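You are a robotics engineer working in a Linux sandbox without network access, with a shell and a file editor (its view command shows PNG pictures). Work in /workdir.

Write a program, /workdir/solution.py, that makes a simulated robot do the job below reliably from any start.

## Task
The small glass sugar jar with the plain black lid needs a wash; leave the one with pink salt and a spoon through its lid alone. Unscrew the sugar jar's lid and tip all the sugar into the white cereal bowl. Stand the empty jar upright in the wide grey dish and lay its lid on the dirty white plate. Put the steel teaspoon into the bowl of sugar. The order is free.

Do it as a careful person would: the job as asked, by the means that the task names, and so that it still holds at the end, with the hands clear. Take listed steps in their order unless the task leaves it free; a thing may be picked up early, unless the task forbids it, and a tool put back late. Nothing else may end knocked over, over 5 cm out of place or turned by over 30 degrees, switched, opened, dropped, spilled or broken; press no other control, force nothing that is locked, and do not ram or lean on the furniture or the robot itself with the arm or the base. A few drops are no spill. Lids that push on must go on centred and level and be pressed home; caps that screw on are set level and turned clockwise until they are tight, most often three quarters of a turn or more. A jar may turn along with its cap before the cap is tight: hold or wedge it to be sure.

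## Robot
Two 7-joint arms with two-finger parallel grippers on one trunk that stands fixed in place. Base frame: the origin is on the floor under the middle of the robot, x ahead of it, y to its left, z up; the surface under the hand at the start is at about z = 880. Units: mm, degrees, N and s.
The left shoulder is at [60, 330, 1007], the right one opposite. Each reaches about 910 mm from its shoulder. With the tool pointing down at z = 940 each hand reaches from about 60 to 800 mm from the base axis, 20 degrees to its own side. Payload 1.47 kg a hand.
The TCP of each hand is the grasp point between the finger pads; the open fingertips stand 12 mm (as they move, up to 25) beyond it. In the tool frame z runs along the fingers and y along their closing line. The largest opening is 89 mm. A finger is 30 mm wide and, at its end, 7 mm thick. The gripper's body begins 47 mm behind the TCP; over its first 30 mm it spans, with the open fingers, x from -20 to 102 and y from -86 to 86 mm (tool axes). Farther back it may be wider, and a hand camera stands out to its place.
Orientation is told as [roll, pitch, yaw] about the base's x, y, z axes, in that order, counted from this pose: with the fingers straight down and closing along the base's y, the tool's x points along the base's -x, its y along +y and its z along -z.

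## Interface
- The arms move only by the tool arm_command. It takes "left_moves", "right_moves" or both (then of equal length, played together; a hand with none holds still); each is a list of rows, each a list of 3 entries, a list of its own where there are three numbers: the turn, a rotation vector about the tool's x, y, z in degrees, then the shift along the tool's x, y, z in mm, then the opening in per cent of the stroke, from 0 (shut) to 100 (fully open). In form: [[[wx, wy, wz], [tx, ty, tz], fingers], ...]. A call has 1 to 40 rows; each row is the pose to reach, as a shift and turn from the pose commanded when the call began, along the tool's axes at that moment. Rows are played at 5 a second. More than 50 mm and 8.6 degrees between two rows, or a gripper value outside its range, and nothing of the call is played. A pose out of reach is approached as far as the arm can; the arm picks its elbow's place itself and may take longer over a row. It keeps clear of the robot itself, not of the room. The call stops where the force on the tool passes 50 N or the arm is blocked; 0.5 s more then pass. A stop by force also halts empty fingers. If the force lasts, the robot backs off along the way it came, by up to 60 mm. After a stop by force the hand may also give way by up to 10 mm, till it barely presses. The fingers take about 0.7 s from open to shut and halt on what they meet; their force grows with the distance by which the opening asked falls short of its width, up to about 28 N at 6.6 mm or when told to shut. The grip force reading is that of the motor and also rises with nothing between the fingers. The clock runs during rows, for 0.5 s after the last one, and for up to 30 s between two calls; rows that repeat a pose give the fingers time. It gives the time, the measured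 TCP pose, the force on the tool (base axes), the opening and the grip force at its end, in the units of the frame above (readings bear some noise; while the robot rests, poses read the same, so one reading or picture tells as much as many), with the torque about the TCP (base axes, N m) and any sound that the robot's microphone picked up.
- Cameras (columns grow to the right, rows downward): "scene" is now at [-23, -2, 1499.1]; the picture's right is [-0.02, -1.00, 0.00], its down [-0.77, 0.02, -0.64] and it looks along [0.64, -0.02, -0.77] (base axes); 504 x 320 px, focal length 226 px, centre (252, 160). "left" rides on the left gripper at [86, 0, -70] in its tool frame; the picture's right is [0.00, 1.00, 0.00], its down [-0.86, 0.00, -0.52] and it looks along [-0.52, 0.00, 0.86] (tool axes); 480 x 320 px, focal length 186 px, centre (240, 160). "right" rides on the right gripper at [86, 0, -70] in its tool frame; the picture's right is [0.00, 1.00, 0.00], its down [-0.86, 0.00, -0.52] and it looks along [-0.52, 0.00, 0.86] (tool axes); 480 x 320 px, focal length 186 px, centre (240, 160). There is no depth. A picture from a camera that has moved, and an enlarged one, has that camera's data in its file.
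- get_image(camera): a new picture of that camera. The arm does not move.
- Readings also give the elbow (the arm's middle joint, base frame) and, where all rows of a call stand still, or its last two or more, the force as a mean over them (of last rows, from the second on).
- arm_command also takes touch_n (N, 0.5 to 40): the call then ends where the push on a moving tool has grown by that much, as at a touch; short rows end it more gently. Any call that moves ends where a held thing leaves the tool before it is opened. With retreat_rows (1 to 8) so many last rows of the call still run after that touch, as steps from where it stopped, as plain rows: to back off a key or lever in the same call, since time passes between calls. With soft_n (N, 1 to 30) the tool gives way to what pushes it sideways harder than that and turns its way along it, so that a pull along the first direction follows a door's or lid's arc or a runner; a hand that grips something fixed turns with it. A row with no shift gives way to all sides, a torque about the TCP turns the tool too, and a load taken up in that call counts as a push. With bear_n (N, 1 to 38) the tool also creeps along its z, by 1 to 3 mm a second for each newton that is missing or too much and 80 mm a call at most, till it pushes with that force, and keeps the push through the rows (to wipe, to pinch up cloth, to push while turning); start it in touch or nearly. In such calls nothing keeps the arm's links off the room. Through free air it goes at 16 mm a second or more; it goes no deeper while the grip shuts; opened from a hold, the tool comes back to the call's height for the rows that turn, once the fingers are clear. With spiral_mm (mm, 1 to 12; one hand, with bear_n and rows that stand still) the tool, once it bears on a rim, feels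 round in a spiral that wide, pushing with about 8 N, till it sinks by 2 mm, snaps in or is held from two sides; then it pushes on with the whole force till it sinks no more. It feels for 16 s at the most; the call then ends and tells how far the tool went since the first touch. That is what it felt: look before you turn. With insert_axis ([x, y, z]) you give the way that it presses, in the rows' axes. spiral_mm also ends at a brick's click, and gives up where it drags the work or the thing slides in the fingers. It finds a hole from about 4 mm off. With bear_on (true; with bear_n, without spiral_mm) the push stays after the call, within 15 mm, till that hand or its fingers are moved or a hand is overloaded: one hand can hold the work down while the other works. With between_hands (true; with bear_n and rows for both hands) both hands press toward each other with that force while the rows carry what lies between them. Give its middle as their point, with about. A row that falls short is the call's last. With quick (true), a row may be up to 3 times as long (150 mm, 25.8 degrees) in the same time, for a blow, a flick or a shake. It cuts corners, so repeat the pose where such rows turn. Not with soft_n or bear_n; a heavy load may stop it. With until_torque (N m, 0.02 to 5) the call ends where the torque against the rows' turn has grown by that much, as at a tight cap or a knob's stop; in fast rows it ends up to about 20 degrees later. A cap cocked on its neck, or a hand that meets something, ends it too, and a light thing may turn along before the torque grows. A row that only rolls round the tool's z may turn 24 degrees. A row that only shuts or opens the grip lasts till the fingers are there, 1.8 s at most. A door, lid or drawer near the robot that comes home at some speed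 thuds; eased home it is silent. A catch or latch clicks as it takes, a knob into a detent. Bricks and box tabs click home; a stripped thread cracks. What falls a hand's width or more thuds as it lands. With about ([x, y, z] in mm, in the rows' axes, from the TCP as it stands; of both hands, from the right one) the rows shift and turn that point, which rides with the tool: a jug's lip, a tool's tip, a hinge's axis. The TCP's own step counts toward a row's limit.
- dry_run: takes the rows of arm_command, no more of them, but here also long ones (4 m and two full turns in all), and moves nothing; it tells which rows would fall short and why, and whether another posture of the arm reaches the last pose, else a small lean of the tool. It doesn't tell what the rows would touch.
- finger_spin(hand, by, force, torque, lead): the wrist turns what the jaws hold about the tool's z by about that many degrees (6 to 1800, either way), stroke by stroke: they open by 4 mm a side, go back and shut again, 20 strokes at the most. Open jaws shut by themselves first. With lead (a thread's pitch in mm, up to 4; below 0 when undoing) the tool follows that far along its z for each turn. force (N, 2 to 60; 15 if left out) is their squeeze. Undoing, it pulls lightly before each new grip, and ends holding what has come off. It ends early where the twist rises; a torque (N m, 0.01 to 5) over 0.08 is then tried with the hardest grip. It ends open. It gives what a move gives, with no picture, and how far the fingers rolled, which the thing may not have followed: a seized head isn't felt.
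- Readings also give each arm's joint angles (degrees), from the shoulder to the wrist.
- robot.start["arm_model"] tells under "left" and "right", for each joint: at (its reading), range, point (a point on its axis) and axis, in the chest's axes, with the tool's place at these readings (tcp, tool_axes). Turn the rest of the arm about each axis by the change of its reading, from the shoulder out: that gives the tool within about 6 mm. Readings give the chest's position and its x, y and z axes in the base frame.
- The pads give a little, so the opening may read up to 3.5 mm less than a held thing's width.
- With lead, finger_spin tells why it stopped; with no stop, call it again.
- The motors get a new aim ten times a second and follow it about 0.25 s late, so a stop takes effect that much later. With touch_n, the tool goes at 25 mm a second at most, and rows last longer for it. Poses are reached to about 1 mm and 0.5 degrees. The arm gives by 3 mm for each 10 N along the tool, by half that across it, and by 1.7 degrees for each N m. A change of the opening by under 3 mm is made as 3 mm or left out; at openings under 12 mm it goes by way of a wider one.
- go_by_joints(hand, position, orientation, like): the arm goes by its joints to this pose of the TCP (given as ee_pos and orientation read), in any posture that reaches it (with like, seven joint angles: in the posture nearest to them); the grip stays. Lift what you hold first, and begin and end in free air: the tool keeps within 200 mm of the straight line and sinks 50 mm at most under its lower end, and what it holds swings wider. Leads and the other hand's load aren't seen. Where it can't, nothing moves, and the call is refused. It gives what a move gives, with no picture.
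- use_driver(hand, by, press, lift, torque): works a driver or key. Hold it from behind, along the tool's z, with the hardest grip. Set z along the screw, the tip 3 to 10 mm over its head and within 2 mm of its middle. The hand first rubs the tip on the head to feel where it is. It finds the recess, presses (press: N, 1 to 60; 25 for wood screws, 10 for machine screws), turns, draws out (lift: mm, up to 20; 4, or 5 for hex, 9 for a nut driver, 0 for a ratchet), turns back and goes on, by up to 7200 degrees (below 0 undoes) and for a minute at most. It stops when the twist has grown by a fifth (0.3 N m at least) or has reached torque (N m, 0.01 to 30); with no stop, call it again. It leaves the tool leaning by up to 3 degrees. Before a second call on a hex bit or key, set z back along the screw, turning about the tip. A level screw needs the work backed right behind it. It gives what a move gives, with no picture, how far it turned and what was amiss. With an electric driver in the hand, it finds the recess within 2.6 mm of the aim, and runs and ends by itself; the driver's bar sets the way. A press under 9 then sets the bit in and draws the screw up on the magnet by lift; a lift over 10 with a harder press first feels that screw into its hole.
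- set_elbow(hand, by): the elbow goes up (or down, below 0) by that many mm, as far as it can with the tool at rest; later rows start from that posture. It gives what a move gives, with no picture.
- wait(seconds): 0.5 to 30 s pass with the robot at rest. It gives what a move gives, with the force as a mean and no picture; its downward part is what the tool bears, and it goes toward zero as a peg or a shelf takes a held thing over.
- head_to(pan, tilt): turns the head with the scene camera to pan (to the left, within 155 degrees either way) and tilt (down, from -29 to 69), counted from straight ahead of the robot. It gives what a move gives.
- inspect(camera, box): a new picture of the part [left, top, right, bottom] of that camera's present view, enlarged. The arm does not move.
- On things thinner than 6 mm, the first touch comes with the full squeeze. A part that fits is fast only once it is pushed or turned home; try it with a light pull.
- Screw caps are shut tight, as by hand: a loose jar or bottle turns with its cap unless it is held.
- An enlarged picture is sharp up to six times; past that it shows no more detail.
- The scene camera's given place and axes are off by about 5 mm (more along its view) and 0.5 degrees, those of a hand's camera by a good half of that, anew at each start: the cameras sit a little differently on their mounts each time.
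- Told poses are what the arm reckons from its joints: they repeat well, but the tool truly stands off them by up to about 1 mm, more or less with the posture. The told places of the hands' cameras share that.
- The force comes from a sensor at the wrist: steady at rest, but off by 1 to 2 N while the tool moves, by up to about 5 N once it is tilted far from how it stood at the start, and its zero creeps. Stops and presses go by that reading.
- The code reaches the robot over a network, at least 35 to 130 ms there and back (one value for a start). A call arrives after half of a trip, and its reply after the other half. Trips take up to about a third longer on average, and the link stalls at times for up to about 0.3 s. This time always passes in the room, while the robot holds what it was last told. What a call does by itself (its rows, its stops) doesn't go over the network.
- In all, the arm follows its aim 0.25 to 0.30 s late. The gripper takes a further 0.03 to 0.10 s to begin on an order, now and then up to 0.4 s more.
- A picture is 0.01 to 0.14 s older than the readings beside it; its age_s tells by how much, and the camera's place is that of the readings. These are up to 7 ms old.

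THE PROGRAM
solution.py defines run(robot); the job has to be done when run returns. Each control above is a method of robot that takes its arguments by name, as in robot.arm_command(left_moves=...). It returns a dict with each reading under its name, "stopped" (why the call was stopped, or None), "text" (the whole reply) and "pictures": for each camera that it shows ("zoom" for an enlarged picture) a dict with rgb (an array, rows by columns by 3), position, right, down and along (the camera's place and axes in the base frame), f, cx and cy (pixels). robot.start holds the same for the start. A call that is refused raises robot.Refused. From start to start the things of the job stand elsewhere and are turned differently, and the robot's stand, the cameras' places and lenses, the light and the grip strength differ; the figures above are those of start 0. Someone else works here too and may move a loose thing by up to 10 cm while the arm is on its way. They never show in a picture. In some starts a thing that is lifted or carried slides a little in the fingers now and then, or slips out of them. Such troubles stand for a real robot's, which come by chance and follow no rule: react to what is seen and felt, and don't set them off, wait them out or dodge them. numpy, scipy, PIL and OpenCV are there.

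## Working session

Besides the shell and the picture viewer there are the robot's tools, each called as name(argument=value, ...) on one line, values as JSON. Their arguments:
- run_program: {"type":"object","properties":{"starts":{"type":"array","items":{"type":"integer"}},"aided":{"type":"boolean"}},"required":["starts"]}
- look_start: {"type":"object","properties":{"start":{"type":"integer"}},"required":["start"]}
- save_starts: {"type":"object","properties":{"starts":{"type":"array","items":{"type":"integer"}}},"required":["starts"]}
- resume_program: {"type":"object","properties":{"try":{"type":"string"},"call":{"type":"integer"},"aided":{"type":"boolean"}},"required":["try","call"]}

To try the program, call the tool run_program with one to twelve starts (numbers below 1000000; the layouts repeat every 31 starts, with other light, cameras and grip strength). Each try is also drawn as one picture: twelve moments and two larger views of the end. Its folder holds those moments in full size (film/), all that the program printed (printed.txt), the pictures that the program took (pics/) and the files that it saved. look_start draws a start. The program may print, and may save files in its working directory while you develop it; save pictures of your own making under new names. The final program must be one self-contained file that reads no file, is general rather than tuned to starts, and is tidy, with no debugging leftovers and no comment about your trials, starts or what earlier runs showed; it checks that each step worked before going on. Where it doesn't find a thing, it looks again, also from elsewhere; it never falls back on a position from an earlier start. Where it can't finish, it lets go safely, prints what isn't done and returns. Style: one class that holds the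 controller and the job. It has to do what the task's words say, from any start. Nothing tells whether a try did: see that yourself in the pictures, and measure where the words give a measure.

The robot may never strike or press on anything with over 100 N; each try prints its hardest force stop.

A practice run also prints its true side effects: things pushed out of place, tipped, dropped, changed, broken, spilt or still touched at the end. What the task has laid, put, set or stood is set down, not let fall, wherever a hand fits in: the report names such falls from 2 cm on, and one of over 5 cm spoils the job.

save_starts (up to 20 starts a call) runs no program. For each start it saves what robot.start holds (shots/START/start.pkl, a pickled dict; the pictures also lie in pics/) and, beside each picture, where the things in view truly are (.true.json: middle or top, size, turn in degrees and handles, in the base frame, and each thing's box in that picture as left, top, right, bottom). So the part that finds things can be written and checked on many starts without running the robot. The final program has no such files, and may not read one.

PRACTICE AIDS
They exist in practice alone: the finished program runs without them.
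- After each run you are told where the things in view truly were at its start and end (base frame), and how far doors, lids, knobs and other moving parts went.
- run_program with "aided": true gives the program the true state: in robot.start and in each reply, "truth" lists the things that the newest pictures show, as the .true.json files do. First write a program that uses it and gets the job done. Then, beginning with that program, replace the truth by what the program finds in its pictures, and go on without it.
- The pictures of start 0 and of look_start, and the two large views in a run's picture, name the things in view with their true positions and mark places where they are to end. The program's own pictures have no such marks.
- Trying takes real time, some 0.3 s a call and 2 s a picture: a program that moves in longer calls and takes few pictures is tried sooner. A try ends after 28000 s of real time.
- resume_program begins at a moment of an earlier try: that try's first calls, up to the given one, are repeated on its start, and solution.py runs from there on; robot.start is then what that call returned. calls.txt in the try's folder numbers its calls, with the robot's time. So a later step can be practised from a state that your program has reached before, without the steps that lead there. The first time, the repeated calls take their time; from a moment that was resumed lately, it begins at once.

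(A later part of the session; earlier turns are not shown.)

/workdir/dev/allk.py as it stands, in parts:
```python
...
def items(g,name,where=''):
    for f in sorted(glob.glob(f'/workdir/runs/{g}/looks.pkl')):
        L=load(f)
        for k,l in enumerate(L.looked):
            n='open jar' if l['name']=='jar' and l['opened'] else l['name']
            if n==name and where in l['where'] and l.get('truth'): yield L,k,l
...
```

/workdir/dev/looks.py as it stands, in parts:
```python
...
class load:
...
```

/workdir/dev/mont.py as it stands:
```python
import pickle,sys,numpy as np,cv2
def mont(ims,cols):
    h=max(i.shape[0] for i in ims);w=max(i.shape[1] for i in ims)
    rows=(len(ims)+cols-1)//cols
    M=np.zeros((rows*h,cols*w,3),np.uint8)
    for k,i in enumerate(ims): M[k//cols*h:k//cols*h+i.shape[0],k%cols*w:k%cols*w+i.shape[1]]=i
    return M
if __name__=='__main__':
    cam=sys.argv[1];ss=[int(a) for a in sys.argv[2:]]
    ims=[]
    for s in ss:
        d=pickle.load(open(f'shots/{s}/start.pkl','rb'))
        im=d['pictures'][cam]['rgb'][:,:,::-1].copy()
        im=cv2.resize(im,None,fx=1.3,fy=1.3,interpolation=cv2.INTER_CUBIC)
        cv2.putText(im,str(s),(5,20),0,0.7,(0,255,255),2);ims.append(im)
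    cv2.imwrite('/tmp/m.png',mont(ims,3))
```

run_program(starts=[170,172,173,174,175,176,177,178,179,180,181,182])

```text
start 170: the program ran to its end; ended at 265 s after 183 calls; force stops 0; side effects: none; picture: runs/042_start170/film.png
truly, at the start (base frame, mm): sugar jar middle [421.0, -80.0, 932.0], turned 146.0 degrees; cereal bowl middle [687.0, -86.0, 914.0], turned 69.0 degrees; pasta bowl middle [457.0, -436.0, 902.0], turned 6.0 degrees; sugar jar lid middle [421.0, -80.0, 981.0], turned 146.0 degrees; lunch plate middle [604.0, 153.0, 890.0], turned -92.0 degrees; teaspoon middle [639.0, -233.0, 887.0], turned 167.0 degrees; lid middle [630.0, 338.0, 996.0], turned -60.0 degrees
truly, at the end (base frame, mm): sugar jar middle [460.0, -433.0, 939.0], turned 74.0 degrees; cereal bowl middle [687.0, -86.0, 914.0], turned 69.0 degrees; pasta bowl middle [457.0, -436.0, 902.0], turned 6.0 degrees; sugar jar lid middle [605.0, 151.0, 896.0], turned 81.0 degrees; lunch plate middle [604.0, 153.0, 890.0], turned -91.0 degrees; teaspoon middle [702.0, -60.0, 928.0], turned -127.0 degrees; lid middle [630.0, 338.0, 996.0], turned -60.0 degrees
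truly, parts that move: tea drawer slides from 0 (shut) to 420 (open) mm: 0 at the start, 0 to 0 on the way, 0 at the end; kettle switch turns from 0 (shut) to 14 (open) degrees: 0 at the start, 0 to 0 on the way, 0 at the end; toaster browning dial turns from 0 (shut) to 250 (open) degrees: 100 at the start, 100 to 100 on the way, 100 at the end; kettle lid turns from 0 (shut) to 82 (open) degrees: -0 at the start, -0 to -0 on the way, -0 at the end; toaster lever slides from 0 (shut) to 76 (open) mm: -0 at the start, -0 to -0 on the way, -0 at the end; spray bottle trigger turns from 0 (shut) to 20 (open) degrees: -0 at the start, -0 to -0 on the way, -0 at the end; cutlery drawer slides from 0 (shut) to 420 (open) mm: 0 at the start, 0 to 0 on the way, 0 at the end; utensil drawer slides from 0 (shut) to 420 (open) mm: 0 at the start, 0 to 0 on the way, 0 at the end

start 172: the program ran to its end; ended at 307 s after 207 calls; force stops 0; side effects: none; picture: runs/042_start172/film.png
truly, at the start (base frame, mm): sugar jar middle [415.0, -138.0, 932.0], turned 96.0 degrees; cereal bowl middle [417.0, 156.0, 914.0], turned 105.0 degrees; pasta bowl middle [450.0, -580.0, 902.0], turned -11.0 degrees; sugar jar lid middle [415.0, -138.0, 981.0], turned 96.0 degrees; lunch plate middle [705.0, 250.0, 890.0], turned -90.0 degrees; teaspoon middle [718.0, -139.0, 887.0], turned 13.0 degrees
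truly, at the end (base frame, mm): sugar jar middle [448.0, -572.0, 939.0], turned 95.0 degrees; cereal bowl middle [417.0, 156.0, 914.0], turned 105.0 degrees; pasta bowl middle [450.0, -580.0, 902.0], turned -11.0 degrees; sugar jar lid middle [703.0, 256.0, 896.0], turned -1.0 degrees; lunch plate middle [705.0, 250.0, 890.0], turned -90.0 degrees; teaspoon middle [409.0, 182.0, 927.0], turned -81.0 degrees; lid middle [630.0, 388.0, 996.0], turned -60.0 degrees
truly, parts that move: tea drawer slides from 0 (shut) to 420 (open) mm: 0 at the start, 0 to 0 on the way, 0 at the end; cutlery drawer slides from 0 (shut) to 420 (open) mm: 0 at the start, 0 to 0 on the way, 0 at the end; kettle switch turns from 0 (shut) to 14 (open) degrees: 0 at the start, 0 to 0 on the way, 0 at the end; kettle lid turns from 0 (shut) to 82 (open) degrees: -0 at the start, -0 to -0 on the way, -0 at the end; toaster browning dial turns from 0 (shut) to 250 (open) degrees: 100 at the start, 100 to 100 on the way, 100 at the end; spray bottle trigger turns from 0 (shut) to 20 (open) degrees: -0 at the start, -0 to -0 on the way, -0 at the end; toaster lever slides from 0 (shut) to 76 (open) mm: -0 at the start, -0 to -0 on the way, -0 at the end; utensil drawer slides from 0 (shut) to 420 (open) mm: 0 at the start, 0 to 0 on the way, 0 at the end

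start 173: the program ran to its end; ended at 266 s after 187 calls; force stops 0; side effects: none; picture: runs/042_start173/film.png
truly, at the start (base frame, mm): sugar jar middle [345.0, -175.0, 932.0], turned 97.0 degrees; cereal bowl middle [591.0, 53.0, 914.0], turned 97.0 degrees; pasta bowl middle [408.0, -529.0, 902.0], turned -95.0 degrees; sugar jar lid middle [345.0, -175.0, 981.0], turned 97.0 degrees; lunch plate middle [655.0, 250.0, 890.0], turned -90.0 degrees; teaspoon middle [570.0, -152.0, 887.0], turned 121.0 degrees; lid middle [580.0, 388.0, 996.0], turned -60.0 degrees
truly, at the end (base frame, mm): sugar jar middle [408.0, -523.0, 939.0], turned 66.0 degrees; cereal bowl middle [591.0, 53.0, 914.0], turned 97.0 degrees; pasta bowl middle [408.0, -529.0, 902.0], turned -95.0 degrees; sugar jar lid middle [656.0, 249.0, 896.0], turned -131.0 degrees; lunch plate middle [655.0, 250.0, 890.0], turned -90.0 degrees; teaspoon middle [615.0, 53.0, 927.0], turned 180.0 degrees; lid middle [580.0, 388.0, 996.0], turned -60.0 degrees
truly, parts that move: tea drawer slides from 0 (shut) to 420 (open) mm: 0 at the start, 0 to 0 on the way, 0 at the end; cutlery drawer slides from 0 (shut) to 420 (open) mm: 0 at the start, 0 to 0 on the way, 0 at the end; kettle switch turns from 0 (shut) to 14 (open) degrees: 0 at the start, 0 to 0 on the way, 0 at the end; toaster browning dial turns from 0 (shut) to 250 (open) degrees: 100 at the start, 100 to 100 on the way, 100 at the end; kettle lid turns from 0 (shut) to 82 (open) degrees: -0 at the start, -0 to -0 on the way, -0 at the end; toaster lever slides from 0 (shut) to 76 (open) mm: -0 at the start, -0 to -0 on the way, -0 at the end; utensil drawer slides from 0 (shut) to 420 (open) mm: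 0 at the start, 0 to 0 on the way, 0 at the end

start 174: the program ran to its end; ended at 269 s after 190 calls; force stops 0; side effects: none; picture: runs/042_start174/film.png
truly, at the start (base frame, mm): sugar jar middle [449.0, -82.0, 932.0], turned 164.0 degrees; cereal bowl middle [598.0, -105.0, 914.0], turned -175.0 degrees; pasta bowl middle [505.0, -658.0, 902.0], turned -151.0 degrees; sugar jar lid middle [449.0, -82.0, 981.0], turned 164.0 degrees; lunch plate middle [747.0, 172.0, 890.0], turned 173.0 degrees; teaspoon middle [783.0, -65.0, 887.0], turned -22.0 degrees; lid middle [680.0, 338.0, 996.0], turned -60.0 degrees
truly, at the end (base frame, mm): sugar jar middle [511.0, -662.0, 939.0], turned 89.0 degrees; cereal bowl middle [598.0, -105.0, 914.0], turned -175.0 degrees; pasta bowl middle [505.0, -658.0, 902.0], turned -151.0 degrees; sugar jar lid middle [747.0, 172.0, 896.0], turned 24.0 degrees; lunch plate middle [747.0, 172.0, 890.0], turned 173.0 degrees; teaspoon middle [603.0, -136.0, 930.0], turned 99.0 degrees
truly, parts that move: tea drawer slides from 0 (shut) to 420 (open) mm: 0 at the start, 0 to 0 on the way, 0 at the end; kettle switch turns from 0 (shut) to 14 (open) degrees: 0 at the start, 0 to 0 on the way, 0 at the end; kettle lid turns from 0 (shut) to 82 (open) degrees: -0 at the start, -0 to -0 on the way, -0 at the end; toaster browning dial turns from 0 (shut) to 250 (open) degrees: 100 at the start, 100 to 100 on the way, 100 at the end; toaster lever slides from 0 (shut) to 76 (open) mm: -0 at the start, -0 to -0 on the way, -0 at the end; cutlery drawer slides from 0 (shut) to 420 (open) mm: 0 at the start, 0 to 0 on the way, 0 at the end; utensil drawer slides from 0 (shut) to 420 (open)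 mm: 0 at the start, 0 to 0 on the way, 0 at the end; spray bottle trigger turns from 0 (shut) to 20 (open) degrees: -0 at the start, -0 to -0 on the way, -0 at the end

start 175: the program ran to its end; ended at 326 s after 232 calls; force stops 0; side effects: none; picture: runs/042_start175/film.png
truly, at the start (base frame, mm): sugar jar middle [287.0, -113.0, 932.0], turned 101.0 degrees; cereal bowl middle [347.0, 71.0, 914.0], turned 146.0 degrees; pasta bowl middle [340.0, -383.0, 902.0], turned 1.0 degrees; sugar jar lid middle [287.0, -113.0, 981.0], turned 101.0 degrees; lunch plate middle [605.0, 300.0, 890.0], turned -90.0 degrees; teaspoon middle [557.0, -125.0, 887.0], turned 149.0 degrees; lid middle [530.0, 438.0, 996.0], turned -60.0 degrees
truly, at the end (base frame, mm): sugar jar middle [341.0, -372.0, 939.0], turned 40.0 degrees; cereal bowl middle [347.0, 71.0, 914.0], turned 146.0 degrees; pasta bowl middle [340.0, -383.0, 902.0], turned 1.0 degrees; sugar jar lid middle [609.0, 302.0, 896.0], turned -74.0 degrees; lunch plate middle [605.0, 300.0, 890.0], turned -90.0 degrees; teaspoon middle [329.0, 88.0, 928.0], turned -30.0 degrees; lid middle [530.0, 438.0, 996.0], turned -60.0 degrees; steel pot clip middle [705.0, -587.0, 1259.0], turned -90.0 degrees; frother plunger middle [705.0, -614.0, 1232.0], turned -90.0 degrees; cutlery caddy middle [717.0, -618.0, 1212.0], turned -90.0 degrees; juice box middle [530.0, 438.0, 939.0], turned -60.0 degrees
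truly, parts that move: toaster browning dial turns from 0 (shut) to 250 (open) degrees: 100 at the start, 100 to 100 on the way, 100 at the end; toaster lever slides from 0 (shut) to 76 (open) mm: -0 at the start, -0 to -0 on the way, -0 at the end; kettle lid turns from 0 (shut) to 82 (open) degrees: -0 at the start, -0 to -0 on the way, -0 at the end; cutlery drawer slides from 0 (shut) to 420 (open) mm: 0 at the start, 0 to 0 on the way, 0 at the end; tea drawer slides from 0 (shut) to 420 (open) mm: 0 at the start, 0 to 0 on the way, 0 at the end; kettle switch turns from 0 (shut) to 14 (open) degrees: 0 at the start, 0 to 0 on the way, 0 at the end; spray bottle trigger turns from 0 (shut) to 20 (open) degrees: -0 at the start, -0 to -0 on the way, -0 at the end; utensil drawer slides from 0 (shut) to 420 (open) mm: 0 at the start, 0 to 0 on the way, 0 at the end
Trouble: the jar slid down in the right hand.

start 176: the program ran to its end; ended at 289 s after 190 calls; force stops 0; side effects: none; picture: runs/042_start176/film.png
truly, at the start (base frame, mm): sugar jar middle [365.0, -28.0, 932.0], turned -121.0 degrees; cereal bowl middle [594.0, 112.0, 914.0], turned -68.0 degrees; pasta bowl middle [424.0, -508.0, 902.0], turned 53.0 degrees; sugar jar lid middle [365.0, -28.0, 981.0], turned -121.0 degrees; lunch plate middle [614.0, 343.0, 890.0], turned 91.0 degrees; teaspoon middle [680.0, -72.0, 887.0], turned 46.0 degrees; sponge middle [600.0, -255.0, 896.0]
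truly, at the end (base frame, mm): sugar jar middle [425.0, -500.0, 939.0], turned -166.0 degrees; cereal bowl middle [594.0, 112.0, 914.0], turned -68.0 degrees; pasta bowl middle [424.0, -508.0, 902.0], turned 53.0 degrees; sugar jar lid middle [608.0, 340.0, 896.0], turned -52.0 degrees; lunch plate middle [614.0, 343.0, 890.0], turned 91.0 degrees; teaspoon middle [607.0, 136.0, 927.0], turned -103.0 degrees; lid middle [580.0, 488.0, 996.0], turned -60.0 degrees; steel pot clip middle [755.0, -538.0, 1259.0], turned -90.0 degrees; frother plunger middle [755.0, -564.0, 1232.0], turned -90.0 degrees
truly, parts that move: tea drawer slides from 0 (shut) to 420 (open) mm: 0 at the start, 0 to 0 on the way, 0 at the end; cutlery drawer slides from 0 (shut) to 420 (open) mm: 0 at the start, 0 to 0 on the way, 0 at the end; kettle switch turns from 0 (shut) to 14 (open) degrees: 0 at the start, 0 to 0 on the way, 0 at the end; kettle lid turns from 0 (shut) to 82 (open) degrees: -0 at the start, -0 to -0 on the way, -0 at the end; toaster lever slides from 0 (shut) to 76 (open) mm: -0 at the start, -0 to -0 on the way, -0 at the end; toaster cancel button slides from 0 (shut) to 2 (open) mm: -0 at the start, -0 to -0 on the way, -0 at the end; toaster browning dial turns from 0 (shut) to 250 (open) degrees: 100 at the start, 100 to 100 on the way, 100 at the end; utensil drawer slides from 0 (shut) to 420 (open) mm: 0 at the start, 0 to 0 on the way, 0 at the end

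start 177: the program ran to its end; ended at 303 s after 220 calls; force stops 0; side effects: none; picture: runs/042_start177/film.png
truly, at the start (base frame, mm): sugar jar middle [404.0, -132.0, 932.0], turned 47.0 degrees; cereal bowl middle [523.0, 38.0, 914.0], turned -98.0 degrees; pasta bowl middle [454.0, -454.0, 902.0], turned -101.0 degrees; sugar jar lid middle [404.0, -132.0, 981.0], turned 47.0 degrees; lunch plate middle [705.0, 250.0, 890.0], turned -90.0 degrees; teaspoon middle [675.0, -102.0, 887.0], turned -69.0 degrees
truly, at the end (base frame, mm): sugar jar middle [456.0, -455.0, 939.0], turned 86.0 degrees; cereal bowl middle [523.0, 38.0, 914.0], turned -98.0 degrees; pasta bowl middle [454.0, -454.0, 902.0], turned -101.0 degrees; sugar jar lid middle [709.0, 251.0, 896.0], turned -159.0 degrees; lunch plate middle [705.0, 250.0, 890.0], turned -90.0 degrees; teaspoon middle [508.0, 60.0, 928.0], turned -62.0 degrees; lid middle [630.0, 388.0, 996.0], turned -60.0 degrees
truly, parts that move: tea drawer slides from 0 (shut) to 420 (open) mm: 0 at the start, 0 to 0 on the way, 0 at the end; cutlery drawer slides from 0 (shut) to 420 (open) mm: 0 at the start, 0 to 0 on the way, 0 at the end; kettle switch turns from 0 (shut) to 14 (open) degrees: 0 at the start, 0 to 0 on the way, 0 at the end; kettle lid turns from 0 (shut) to 82 (open) degrees: -0 at the start, -0 to -0 on the way, -0 at the end; toaster browning dial turns from 0 (shut) to 250 (open) degrees: 100 at the start, 100 to 100 on the way, 100 at the end; toaster lever slides from 0 (shut) to 76 (open) mm: -0 at the start, -0 to -0 on the way, -0 at the end; utensil drawer slides from 0 (shut) to 420 (open) mm: 0 at the start, 0 to 0 on the way, 0 at the end; spray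 bottle trigger turns from 0 (shut) to 20 (open) degrees: -0 at the start, -0 to -0 on the way, -0 at the end
Trouble: the jar slipped out of the right hand.

start 178: the program ran to its end; ended at 265 s after 184 calls; force stops 0; side effects: none; picture: runs/042_start178/film.png
truly, at the start (base frame, mm): sugar jar middle [466.0, -67.0, 932.0], turned -91.0 degrees; cereal bowl middle [509.0, 173.0, 914.0], turned -166.0 degrees; pasta bowl middle [489.0, -420.0, 902.0], turned 170.0 degrees; sugar jar lid middle [466.0, -67.0, 981.0], turned -91.0 degrees; lunch plate middle [755.0, 250.0, 890.0], turned -90.0 degrees; teaspoon middle [721.0, -80.0, 887.0], turned 95.0 degrees
truly, at the end (base frame, mm): sugar jar middle [491.0, -419.0, 939.0], turned -140.0 degrees; cereal bowl middle [509.0, 173.0, 914.0], turned -166.0 degrees; pasta bowl middle [489.0, -420.0, 902.0], turned 170.0 degrees; sugar jar lid middle [749.0, 253.0, 896.0], turned 88.0 degrees; lunch plate middle [755.0, 250.0, 890.0], turned -90.0 degrees; teaspoon middle [506.0, 198.0, 926.0], turned -76.0 degrees
truly, parts that move: tea drawer slides from 0 (shut) to 420 (open) mm: 0 at the start, 0 to 0 on the way, 0 at the end; kettle switch turns from 0 (shut) to 14 (open) degrees: 0 at the start, 0 to 0 on the way, 0 at the end; toaster browning dial turns from 0 (shut) to 250 (open) degrees: 100 at the start, 100 to 100 on the way, 100 at the end; kettle lid turns from 0 (shut) to 82 (open) degrees: -0 at the start, -0 to -0 on the way, -0 at the end; toaster lever slides from 0 (shut) to 76 (open) mm: -0 at the start, -0 to -0 on the way, -0 at the end; cutlery drawer slides from 0 (shut) to 420 (open) mm: 0 at the start, 0 to 0 on the way, 0 at the end;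 utensil drawer slides from 0 (shut) to 420 (open) mm: 0 at the start, 0 to 0 on the way, 0 at the end

start 179: the program ran to its end; ended at 333 s after 239 calls; force stops 0; side effects: none; picture: runs/042_start179/film.png
truly, at the start (base frame, mm): sugar jar middle [558.0, -133.0, 932.0], turned 55.0 degrees; cereal bowl middle [405.0, -78.0, 914.0], turned 87.0 degrees; pasta bowl middle [398.0, -549.0, 902.0], turned 72.0 degrees; sugar jar lid middle [558.0, -133.0, 981.0], turned 55.0 degrees; lunch plate middle [605.0, 250.0, 890.0], turned -90.0 degrees; teaspoon middle [580.0, -222.0, 887.0], turned 2.0 degrees; kettle lid middle [841.0, 165.0, 1095.0], turned to -0.0 degrees (shut 0.0, open 82.0); kettle switch middle [743.0, 113.0, 918.0], turned to 0.0 degrees (shut 0.0, open 14.0); lid middle [530.0, 388.0, 996.0], turned -60.0 degrees; mug middle [772.0, -60.0, 927.0], turned 105.0 degrees; kettle middle [840.0, 137.0, 994.0], turned -90.0 degrees; latte mug middle [775.0, -175.0, 947.0], turned -75.0 degrees; juice box middle [530.0, 388.0, 939.0], turned -60.0 degrees; sponge middle [550.0, -355.0, 896.0]; tea drawer middle [469.0, 50.0, 754.0], slid to 0.0 (shut 0.0, open 420.0)
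truly, at the end (base frame, mm): sugar jar middle [400.0, -557.0, 939.0], turned 21.0 degrees; cereal bowl middle [405.0, -78.0, 914.0], turned 87.0 degrees; pasta bowl middle [398.0, -549.0, 902.0], turned 72.0 degrees; sugar jar lid middle [603.0, 250.0, 896.0], turned -12.0 degrees; lunch plate middle [605.0, 250.0, 890.0], turned -90.0 degrees; teaspoon middle [387.0, -60.0, 927.0], turned -52.0 degrees; lid middle [530.0, 388.0, 996.0], turned -60.0 degrees; steel pot clip middle [705.0, -637.0, 1259.0], turned -90.0 degrees; frother plunger middle [705.0, -664.0, 1232.0], turned -90.0 degrees; juice box middle [530.0, 388.0, 939.0], turned -60.0 degrees
truly, parts that move: kettle lid turns from 0 (shut) to 82 (open) degrees: -0 at the start, -0 to -0 on the way, -0 at the end; kettle switch turns from 0 (shut) to 14 (open) degrees: 0 at the start, 0 to 0 on the way, 0 at the end; tea drawer slides from 0 (shut) to 420 (open) mm: 0 at the start, 0 to 0 on the way, 0 at the end; toaster browning dial turns from 0 (shut) to 250 (open) degrees: 100 at the start, 100 to 100 on the way, 100 at the end; toaster lever slides from 0 (shut) to 76 (open) mm: -0 at the start, -0 to -0 on the way, -0 at the end; spray bottle trigger turns from 0 (shut) to 20 (open) degrees: -0 at the start, -0 to -0 on the way, -0 at the end; cutlery drawer slides from 0 (shut) to 420 (open) mm: 0 at the start, 0 to 0 on the way, 0 at the end; utensil drawer slides from 0 (shut) to 420 (open) mm: 0 at the start, 0 to 0 on the way, 0 at the end
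Trouble: the spoon is no longer where it was.

start 180: the program ran to its end; ended at 412 s after 285 calls; force stops 0; side effects: none; picture: runs/042_start180/film.png
truly, at the start (base frame, mm): sugar jar middle [332.0, -95.0, 932.0], turned 75.0 degrees; cereal bowl middle [535.0, 68.0, 914.0], turned 17.0 degrees; pasta bowl middle [420.0, -320.0, 902.0], turned -90.0 degrees; sugar jar lid middle [332.0, -95.0, 981.0], turned 75.0 degrees; lunch plate middle [655.0, 300.0, 890.0], turned -90.0 degrees; teaspoon middle [631.0, -69.0, 887.0], turned -14.0 degrees; sponge middle [600.0, -305.0, 896.0]
truly, at the end (base frame, mm): sugar jar middle [421.0, -324.0, 939.0], turned 47.0 degrees; cereal bowl middle [535.0, 68.0, 914.0], turned 17.0 degrees; pasta bowl middle [420.0, -320.0, 902.0], turned -90.0 degrees; sugar jar lid middle [650.0, 299.0, 896.0], turned -48.0 degrees; lunch plate middle [655.0, 300.0, 890.0], turned -90.0 degrees; teaspoon middle [536.0, 95.0, 926.0], turned -78.0 degrees; lid middle [580.0, 438.0, 996.0], turned -60.0 degrees; steel pot clip middle [755.0, -588.0, 1259.0], turned -90.0 degrees; frother plunger middle [755.0, -614.0, 1232.0], turned -90.0 degrees
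truly, parts that move: tea drawer slides from 0 (shut) to 420 (open) mm: 0 at the start, 0 to 0 on the way, 0 at the end; cutlery drawer slides from 0 (shut) to 420 (open) mm: 0 at the start, 0 to 0 on the way, 0 at the end; toaster lever slides from 0 (shut) to 76 (open) mm: -0 at the start, -0 to -0 on the way, -0 at the end; kettle lid turns from 0 (shut) to 82 (open) degrees: -0 at the start, -0 to -0 on the way, -0 at the end; kettle switch turns from 0 (shut) to 14 (open) degrees: 0 at the start, 0 to 0 on the way, 0 at the end; spray bottle trigger turns from 0 (shut) to 20 (open) degrees: -0 at the start, -0 to -0 on the way, -0 at the end; utensil drawer slides from 0 (shut) to 420 (open) mm: 0 at the start, 0 to 0 on the way, 0 at the end
Trouble: the left hand did not get to the jar.

start 181: the program ran to its end; ended at 347 s after 237 calls; force stops 0; side effects: none; picture: runs/042_start181/film.png
truly, at the start (base frame, mm): sugar jar middle [303.0, -10.0, 932.0], turned 152.0 degrees; cereal bowl middle [511.0, 95.0, 914.0], turned -71.0 degrees; pasta bowl middle [435.0, -436.0, 902.0], turned 80.0 degrees; sugar jar lid middle [303.0, -10.0, 981.0], turned 152.0 degrees; lunch plate middle [512.0, 318.0, 890.0], turned -90.0 degrees; teaspoon middle [635.0, -53.0, 887.0], turned 1.0 degrees; sponge middle [550.0, -255.0, 896.0]; plastic beaker middle [645.0, -354.0, 977.0], turned -90.0 degrees; dish brush middle [625.0, -178.0, 900.0], turned 1.0 degrees
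truly, at the end (base frame, mm): sugar jar middle [436.0, -435.0, 939.0], turned 164.0 degrees; cereal bowl middle [511.0, 95.0, 914.0], turned -71.0 degrees; pasta bowl middle [435.0, -436.0, 902.0], turned 80.0 degrees; sugar jar lid middle [509.0, 317.0, 896.0], turned 154.0 degrees; lunch plate middle [512.0, 318.0, 890.0], turned -90.0 degrees; teaspoon middle [493.0, 78.0, 927.0], turned 38.0 degrees; lid middle [530.0, 488.0, 996.0], turned -60.0 degrees; steel pot clip middle [705.0, -537.0, 1259.0], turned -90.0 degrees; frother plunger middle [705.0, -564.0, 1232.0], turned -90.0 degrees; cutlery caddy middle [717.0, -568.0, 1212.0], turned -90.0 degrees; plastic spoon middle [741.0, -554.0, 1234.0], turned 10.0 degrees; juice box middle [530.0, 488.0, 939.0], turned -60.0 degrees
truly, parts that move: kettle lid turns from 0 (shut) to 82 (open) degrees: -0 at the start, -0 to -0 on the way, -0 at the end; tea drawer slides from 0 (shut) to 420 (open) mm: 0 at the start, 0 to 0 on the way, 0 at the end; cutlery drawer slides from 0 (shut) to 420 (open) mm: 0 at the start, 0 to 0 on the way, 0 at the end; kettle switch turns from 0 (shut) to 14 (open) degrees: 0 at the start, 0 to 0 on the way, 0 at the end; utensil drawer slides from 0 (shut) to 420 (open) mm: 0 at the start, 0 to 0 on the way, 0 at the end; spray bottle trigger turns from 0 (shut) to 20 (open) degrees: -0 at the start, -0 to -0 on the way, -0 at the end
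Trouble: the right hand missed the spoon.

start 182: the program ran to its end; ended at 265 s after 188 calls; force stops 0; side effects: none; picture: runs/042_start182/film.png
truly, at the start (base frame, mm): sugar jar middle [505.0, 329.0, 932.0], turned -43.0 degrees; cereal bowl middle [242.0, 537.0, 914.0], turned 136.0 degrees; pasta bowl middle [832.0, 38.0, 902.0], turned 97.0 degrees; sugar jar lid middle [505.0, 329.0, 981.0], turned -43.0 degrees; lunch plate middle [357.0, 781.0, 890.0], turned -45.0 degrees; teaspoon middle [667.0, 507.0, 887.0], turned -33.0 degrees
truly, at the end (base frame, mm): sugar jar middle [834.0, 28.0, 939.0], turned -14.0 degrees; cereal bowl middle [242.0, 537.0, 914.0], turned 136.0 degrees; pasta bowl middle [832.0, 38.0, 902.0], turned 97.0 degrees; sugar jar lid middle [358.0, 788.0, 896.0], turned 168.0 degrees; lunch plate middle [357.0, 782.0, 890.0], turned -45.0 degrees; teaspoon middle [232.0, 509.0, 929.0], turned 71.0 degrees
truly, parts that move: kettle lid turns from 0 (shut) to 82 (open) degrees: -0 at the start, -0 to -0 on the way, -0 at the end; kettle switch turns from 0 (shut) to 14 (open) degrees: 0 at the start, 0 to 0 on the way, 0 at the end; tea drawer slides from 0 (shut) to 420 (open) mm: 0 at the start, 0 to 0 on the way, 0 at the end; cutlery drawer slides from 0 (shut) to 420 (open) mm: 0 at the start, 0 to 0 on the way, 0 at the end; utensil drawer slides from 0 (shut) to 420 (open) mm: 0 at the start, 0 to 0 on the way, 0 at the end; toaster browning dial turns from 0 (shut) to 250 (open) degrees: 100 at the start, 100 to 100 on the way, 100 at the end; toaster lever slides from 0 (shut) to 76 (open) mm: -0 at the start, -0 to -0 on the way, -0 at the end; spray bottle trigger turns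 from 0 (shut) to 20 (open) degrees: -0 at the start, -0 to -0 on the way, -0 at the end
```

View /workdir/runs/042_start177/film.png

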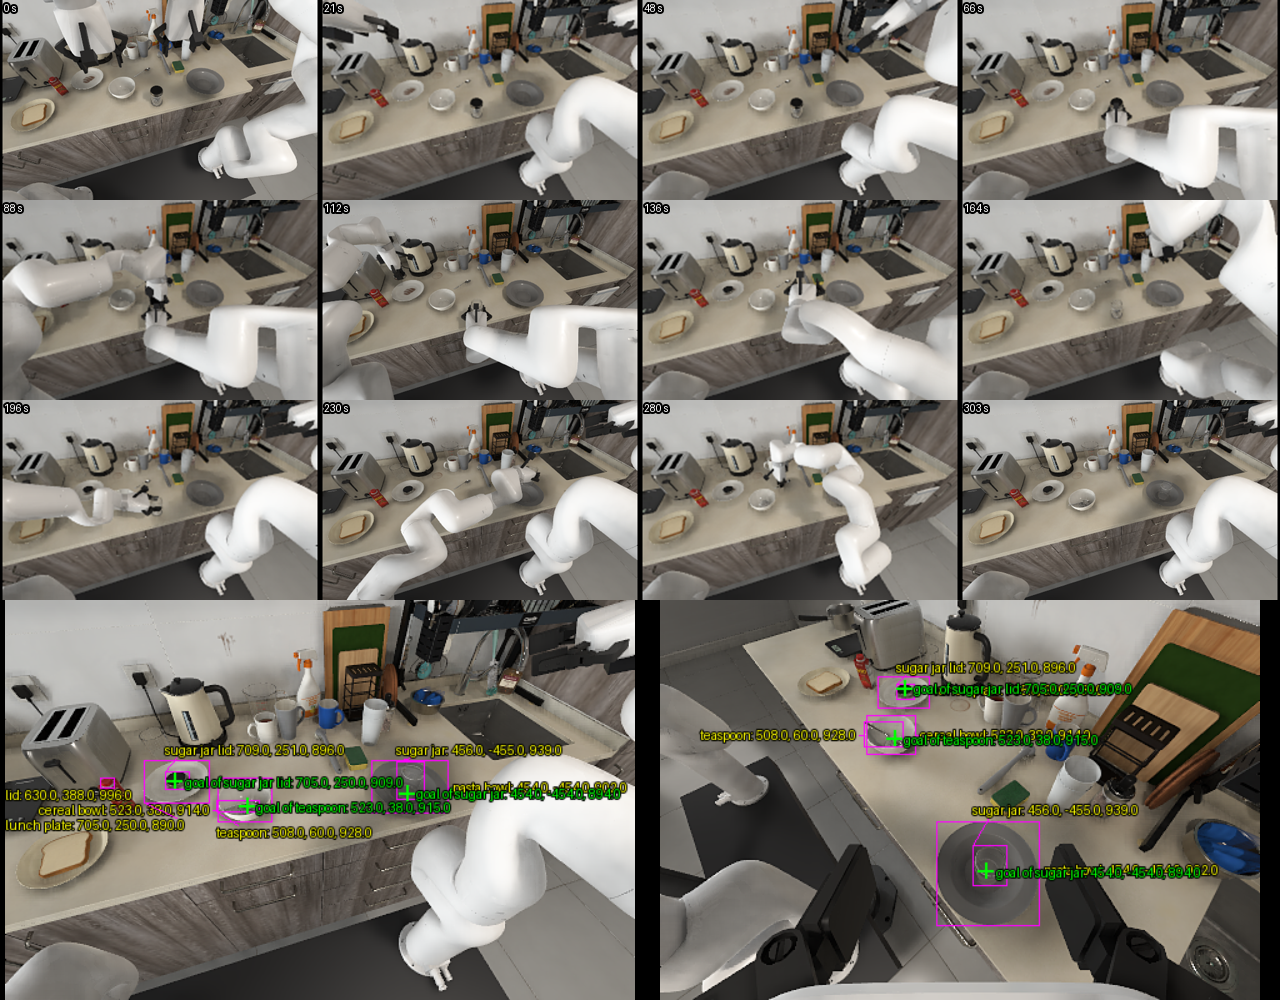

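```bash
cd /workdir; ls runs/042_start177 runs/042_start177/film | head -60; ls runs/042_start177/pics | tail -12; cat runs/042_start177/printed.txt; cat dev/v.py
```

```text
runs/042_start177:
calls.txt
film
film.png
pics
printed.txt
solution.py

runs/042_start177/film:
00_0s.png
01_21s.png
02_48s.png
03_66s.png
04_88s.png
05_112s.png
06_136s.png
07_164s.png
08_196s.png
09_230s.png
10_280s.png
11_303s.png
232_right.json
232_right.png
238_right.json
238_right.png
246_scene.json
246_scene.png
247_zoom.json
247_zoom.png
248_left.json
248_left.png
249_right.json
249_right.png
Trouble: the jar slipped out of the right hand.
import sys,cv2,numpy as np,glob,os
sys.path.insert(0,'/workdir/dev')
from mont import mont
# v.py cols scale files...
cols=int(sys.argv[1]);sc=float(sys.argv[2]);ims=[]
for f in sys.argv[3:]:
    im=cv2.imread(f);im=cv2.resize(im,None,fx=sc,fy=sc,interpolation=cv2.INTER_CUBIC if sc>1 else cv2.INTER_AREA)
    cv2.putText(im,os.path.basename(f)[:-4],(3,14),0,0.5,(0,255,255),1);ims.append(im)
cv2.imwrite('/tmp/m.png',mont(ims,cols))
```

```bash
cd /workdir && cat > /tmp/ends.py <<'E'
import sys,glob,json,cv2,numpy as np,re,os
run=sys.argv[1]
places=json.loads(sys.argv[2])
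tiles=[]
for s,(bowl,jar) in places.items():
    d=f'runs/{run}_start{s}/pics'
    files=sorted(glob.glob(d+'/*.json'))
    row=[]
    for target,z,half,n in ((bowl,900,85,8),(jar,900,70,14)):
        best=None
        for f in files[-n:] if target is bowl else files[-4:]:
            j=json.load(open(f))
            pos=np.array(j['position']);ax=np.array([j[k] for k in('right','down','along')])
            p=ax@(np.r_[target,z]-pos)
            if p[2]<50: continue
            u=j['f']*p[:2]/p[2]+(j['cx'],j['cy'])
            im=cv2.imread(f[:-5]+'.png')
            r=half*j['f']/p[2]
            if not(r*.5<u[0]<im.shape[1]-r*.5 and r*.5<u[1]<im.shape[0]-r*.5): continue
            if best is None or r>best[0]: best=(r,u,im,f)
        if best is None: row.append(np.zeros((210,210,3),np.uint8));continue
        r,u,im,f=best
        M=np.array([[105/r,0,105-u[0]*105/r],[0,105/r,105-u[1]*105/r]])
        t=cv2.warpAffine(im,M,(210,210),flags=cv2.INTER_CUBIC)
        cv2.putText(t,s,(3,14),0,0.5,(0,255,255),1)
        row.append(t)
    tiles.append(np.hstack(row))
while len(tiles)%3: tiles.append(np.zeros_like(tiles[0]))
cv2.imwrite('/tmp/ends.png',np.vstack([np.hstack(tiles[i:i+3]) for i in range(0,len(tiles),3)]))
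E
python /tmp/ends.py 042 '{"170":[[687,-86],[460,-433]],"172":[[417,156],[448,-572]],"173":[[591,53],[408,-523]],"174":[[598,-105],[511,-662]],"175":[[347,71],[341,-372]],"176":[[594,112],[425,-500]],"177":[[523,38],[456,-455]],"178":[[509,173],[491,-419]],"179":[[405,-78],[400,-557]],"180":[[535,68],[421,-324]],"181":[[511,95],[436,-435]],"182":[[242,537],[834,28]]}'; cp /tmp/ends.py dev/ends.py
```

```text
(no output)
```

View /tmp/ends.png

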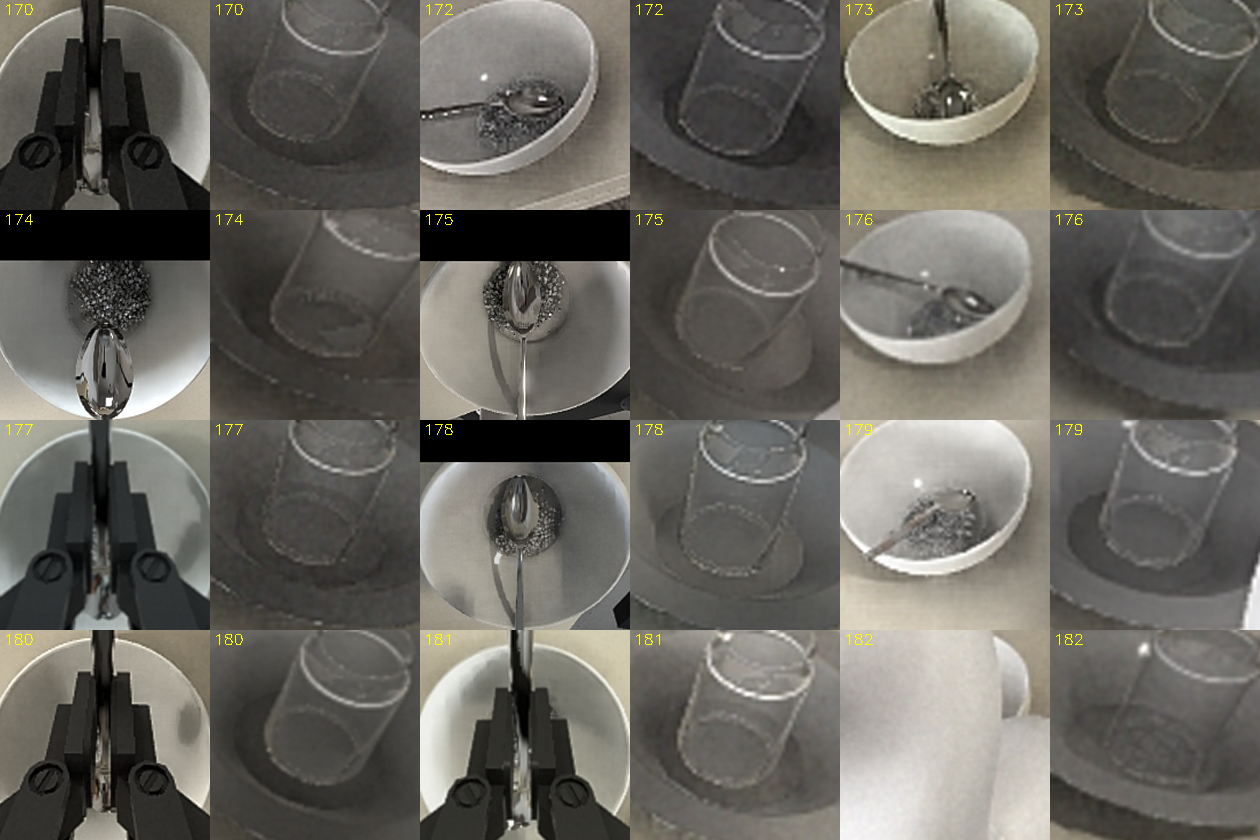

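```bash
cd /workdir && cat > /tmp/e2.py <<'E'
import sys,glob,json,cv2,numpy as np
rows=[]
for s,bowl in {"170":[687,-86],"174":[598,-105],"177":[523,38],"180":[535,68],"181":[511,95],"182":[242,537]}.items():
    row=[]
    for f in sorted(glob.glob(f'runs/042_start{s}/pics/*.json'))[-5:]:
        j=json.load(open(f))
        pos=np.array(j['position']);ax=np.array([j[k] for k in('right','down','along')])
        p=ax@(np.r_[bowl,905]-pos)
        u=j['f']*p[:2]/p[2]+(j['cx'],j['cy']); r=90*j['f']/max(p[2],50)
        im=cv2.imread(f[:-5]+'.png')
        M=np.array([[90/r,0,90-u[0]*90/r],[0,90/r,90-u[1]*90/r]])
        t=cv2.warpAffine(im,M,(180,180),flags=cv2.INTER_CUBIC)
        cv2.putText(t,s+' '+f.split('_')[-1][:-5],(3,14),0,0.5,(0,255,255),1);row.append(t)
    rows.append(np.hstack(row))
cv2.imwrite('/tmp/ends.png',np.vstack(rows))
E
python /tmp/e2.py; grep -n -i "refus" runs/042_start180/calls.txt | head -20; head -5 runs/042_start180/calls.txt
```

```text
1 2.1 s go_by_joints
2 3.7 s go_by_joints
3 5.4 s go_by_joints
4 6.3 s arm_command
5 8.2 s go_by_joints
```

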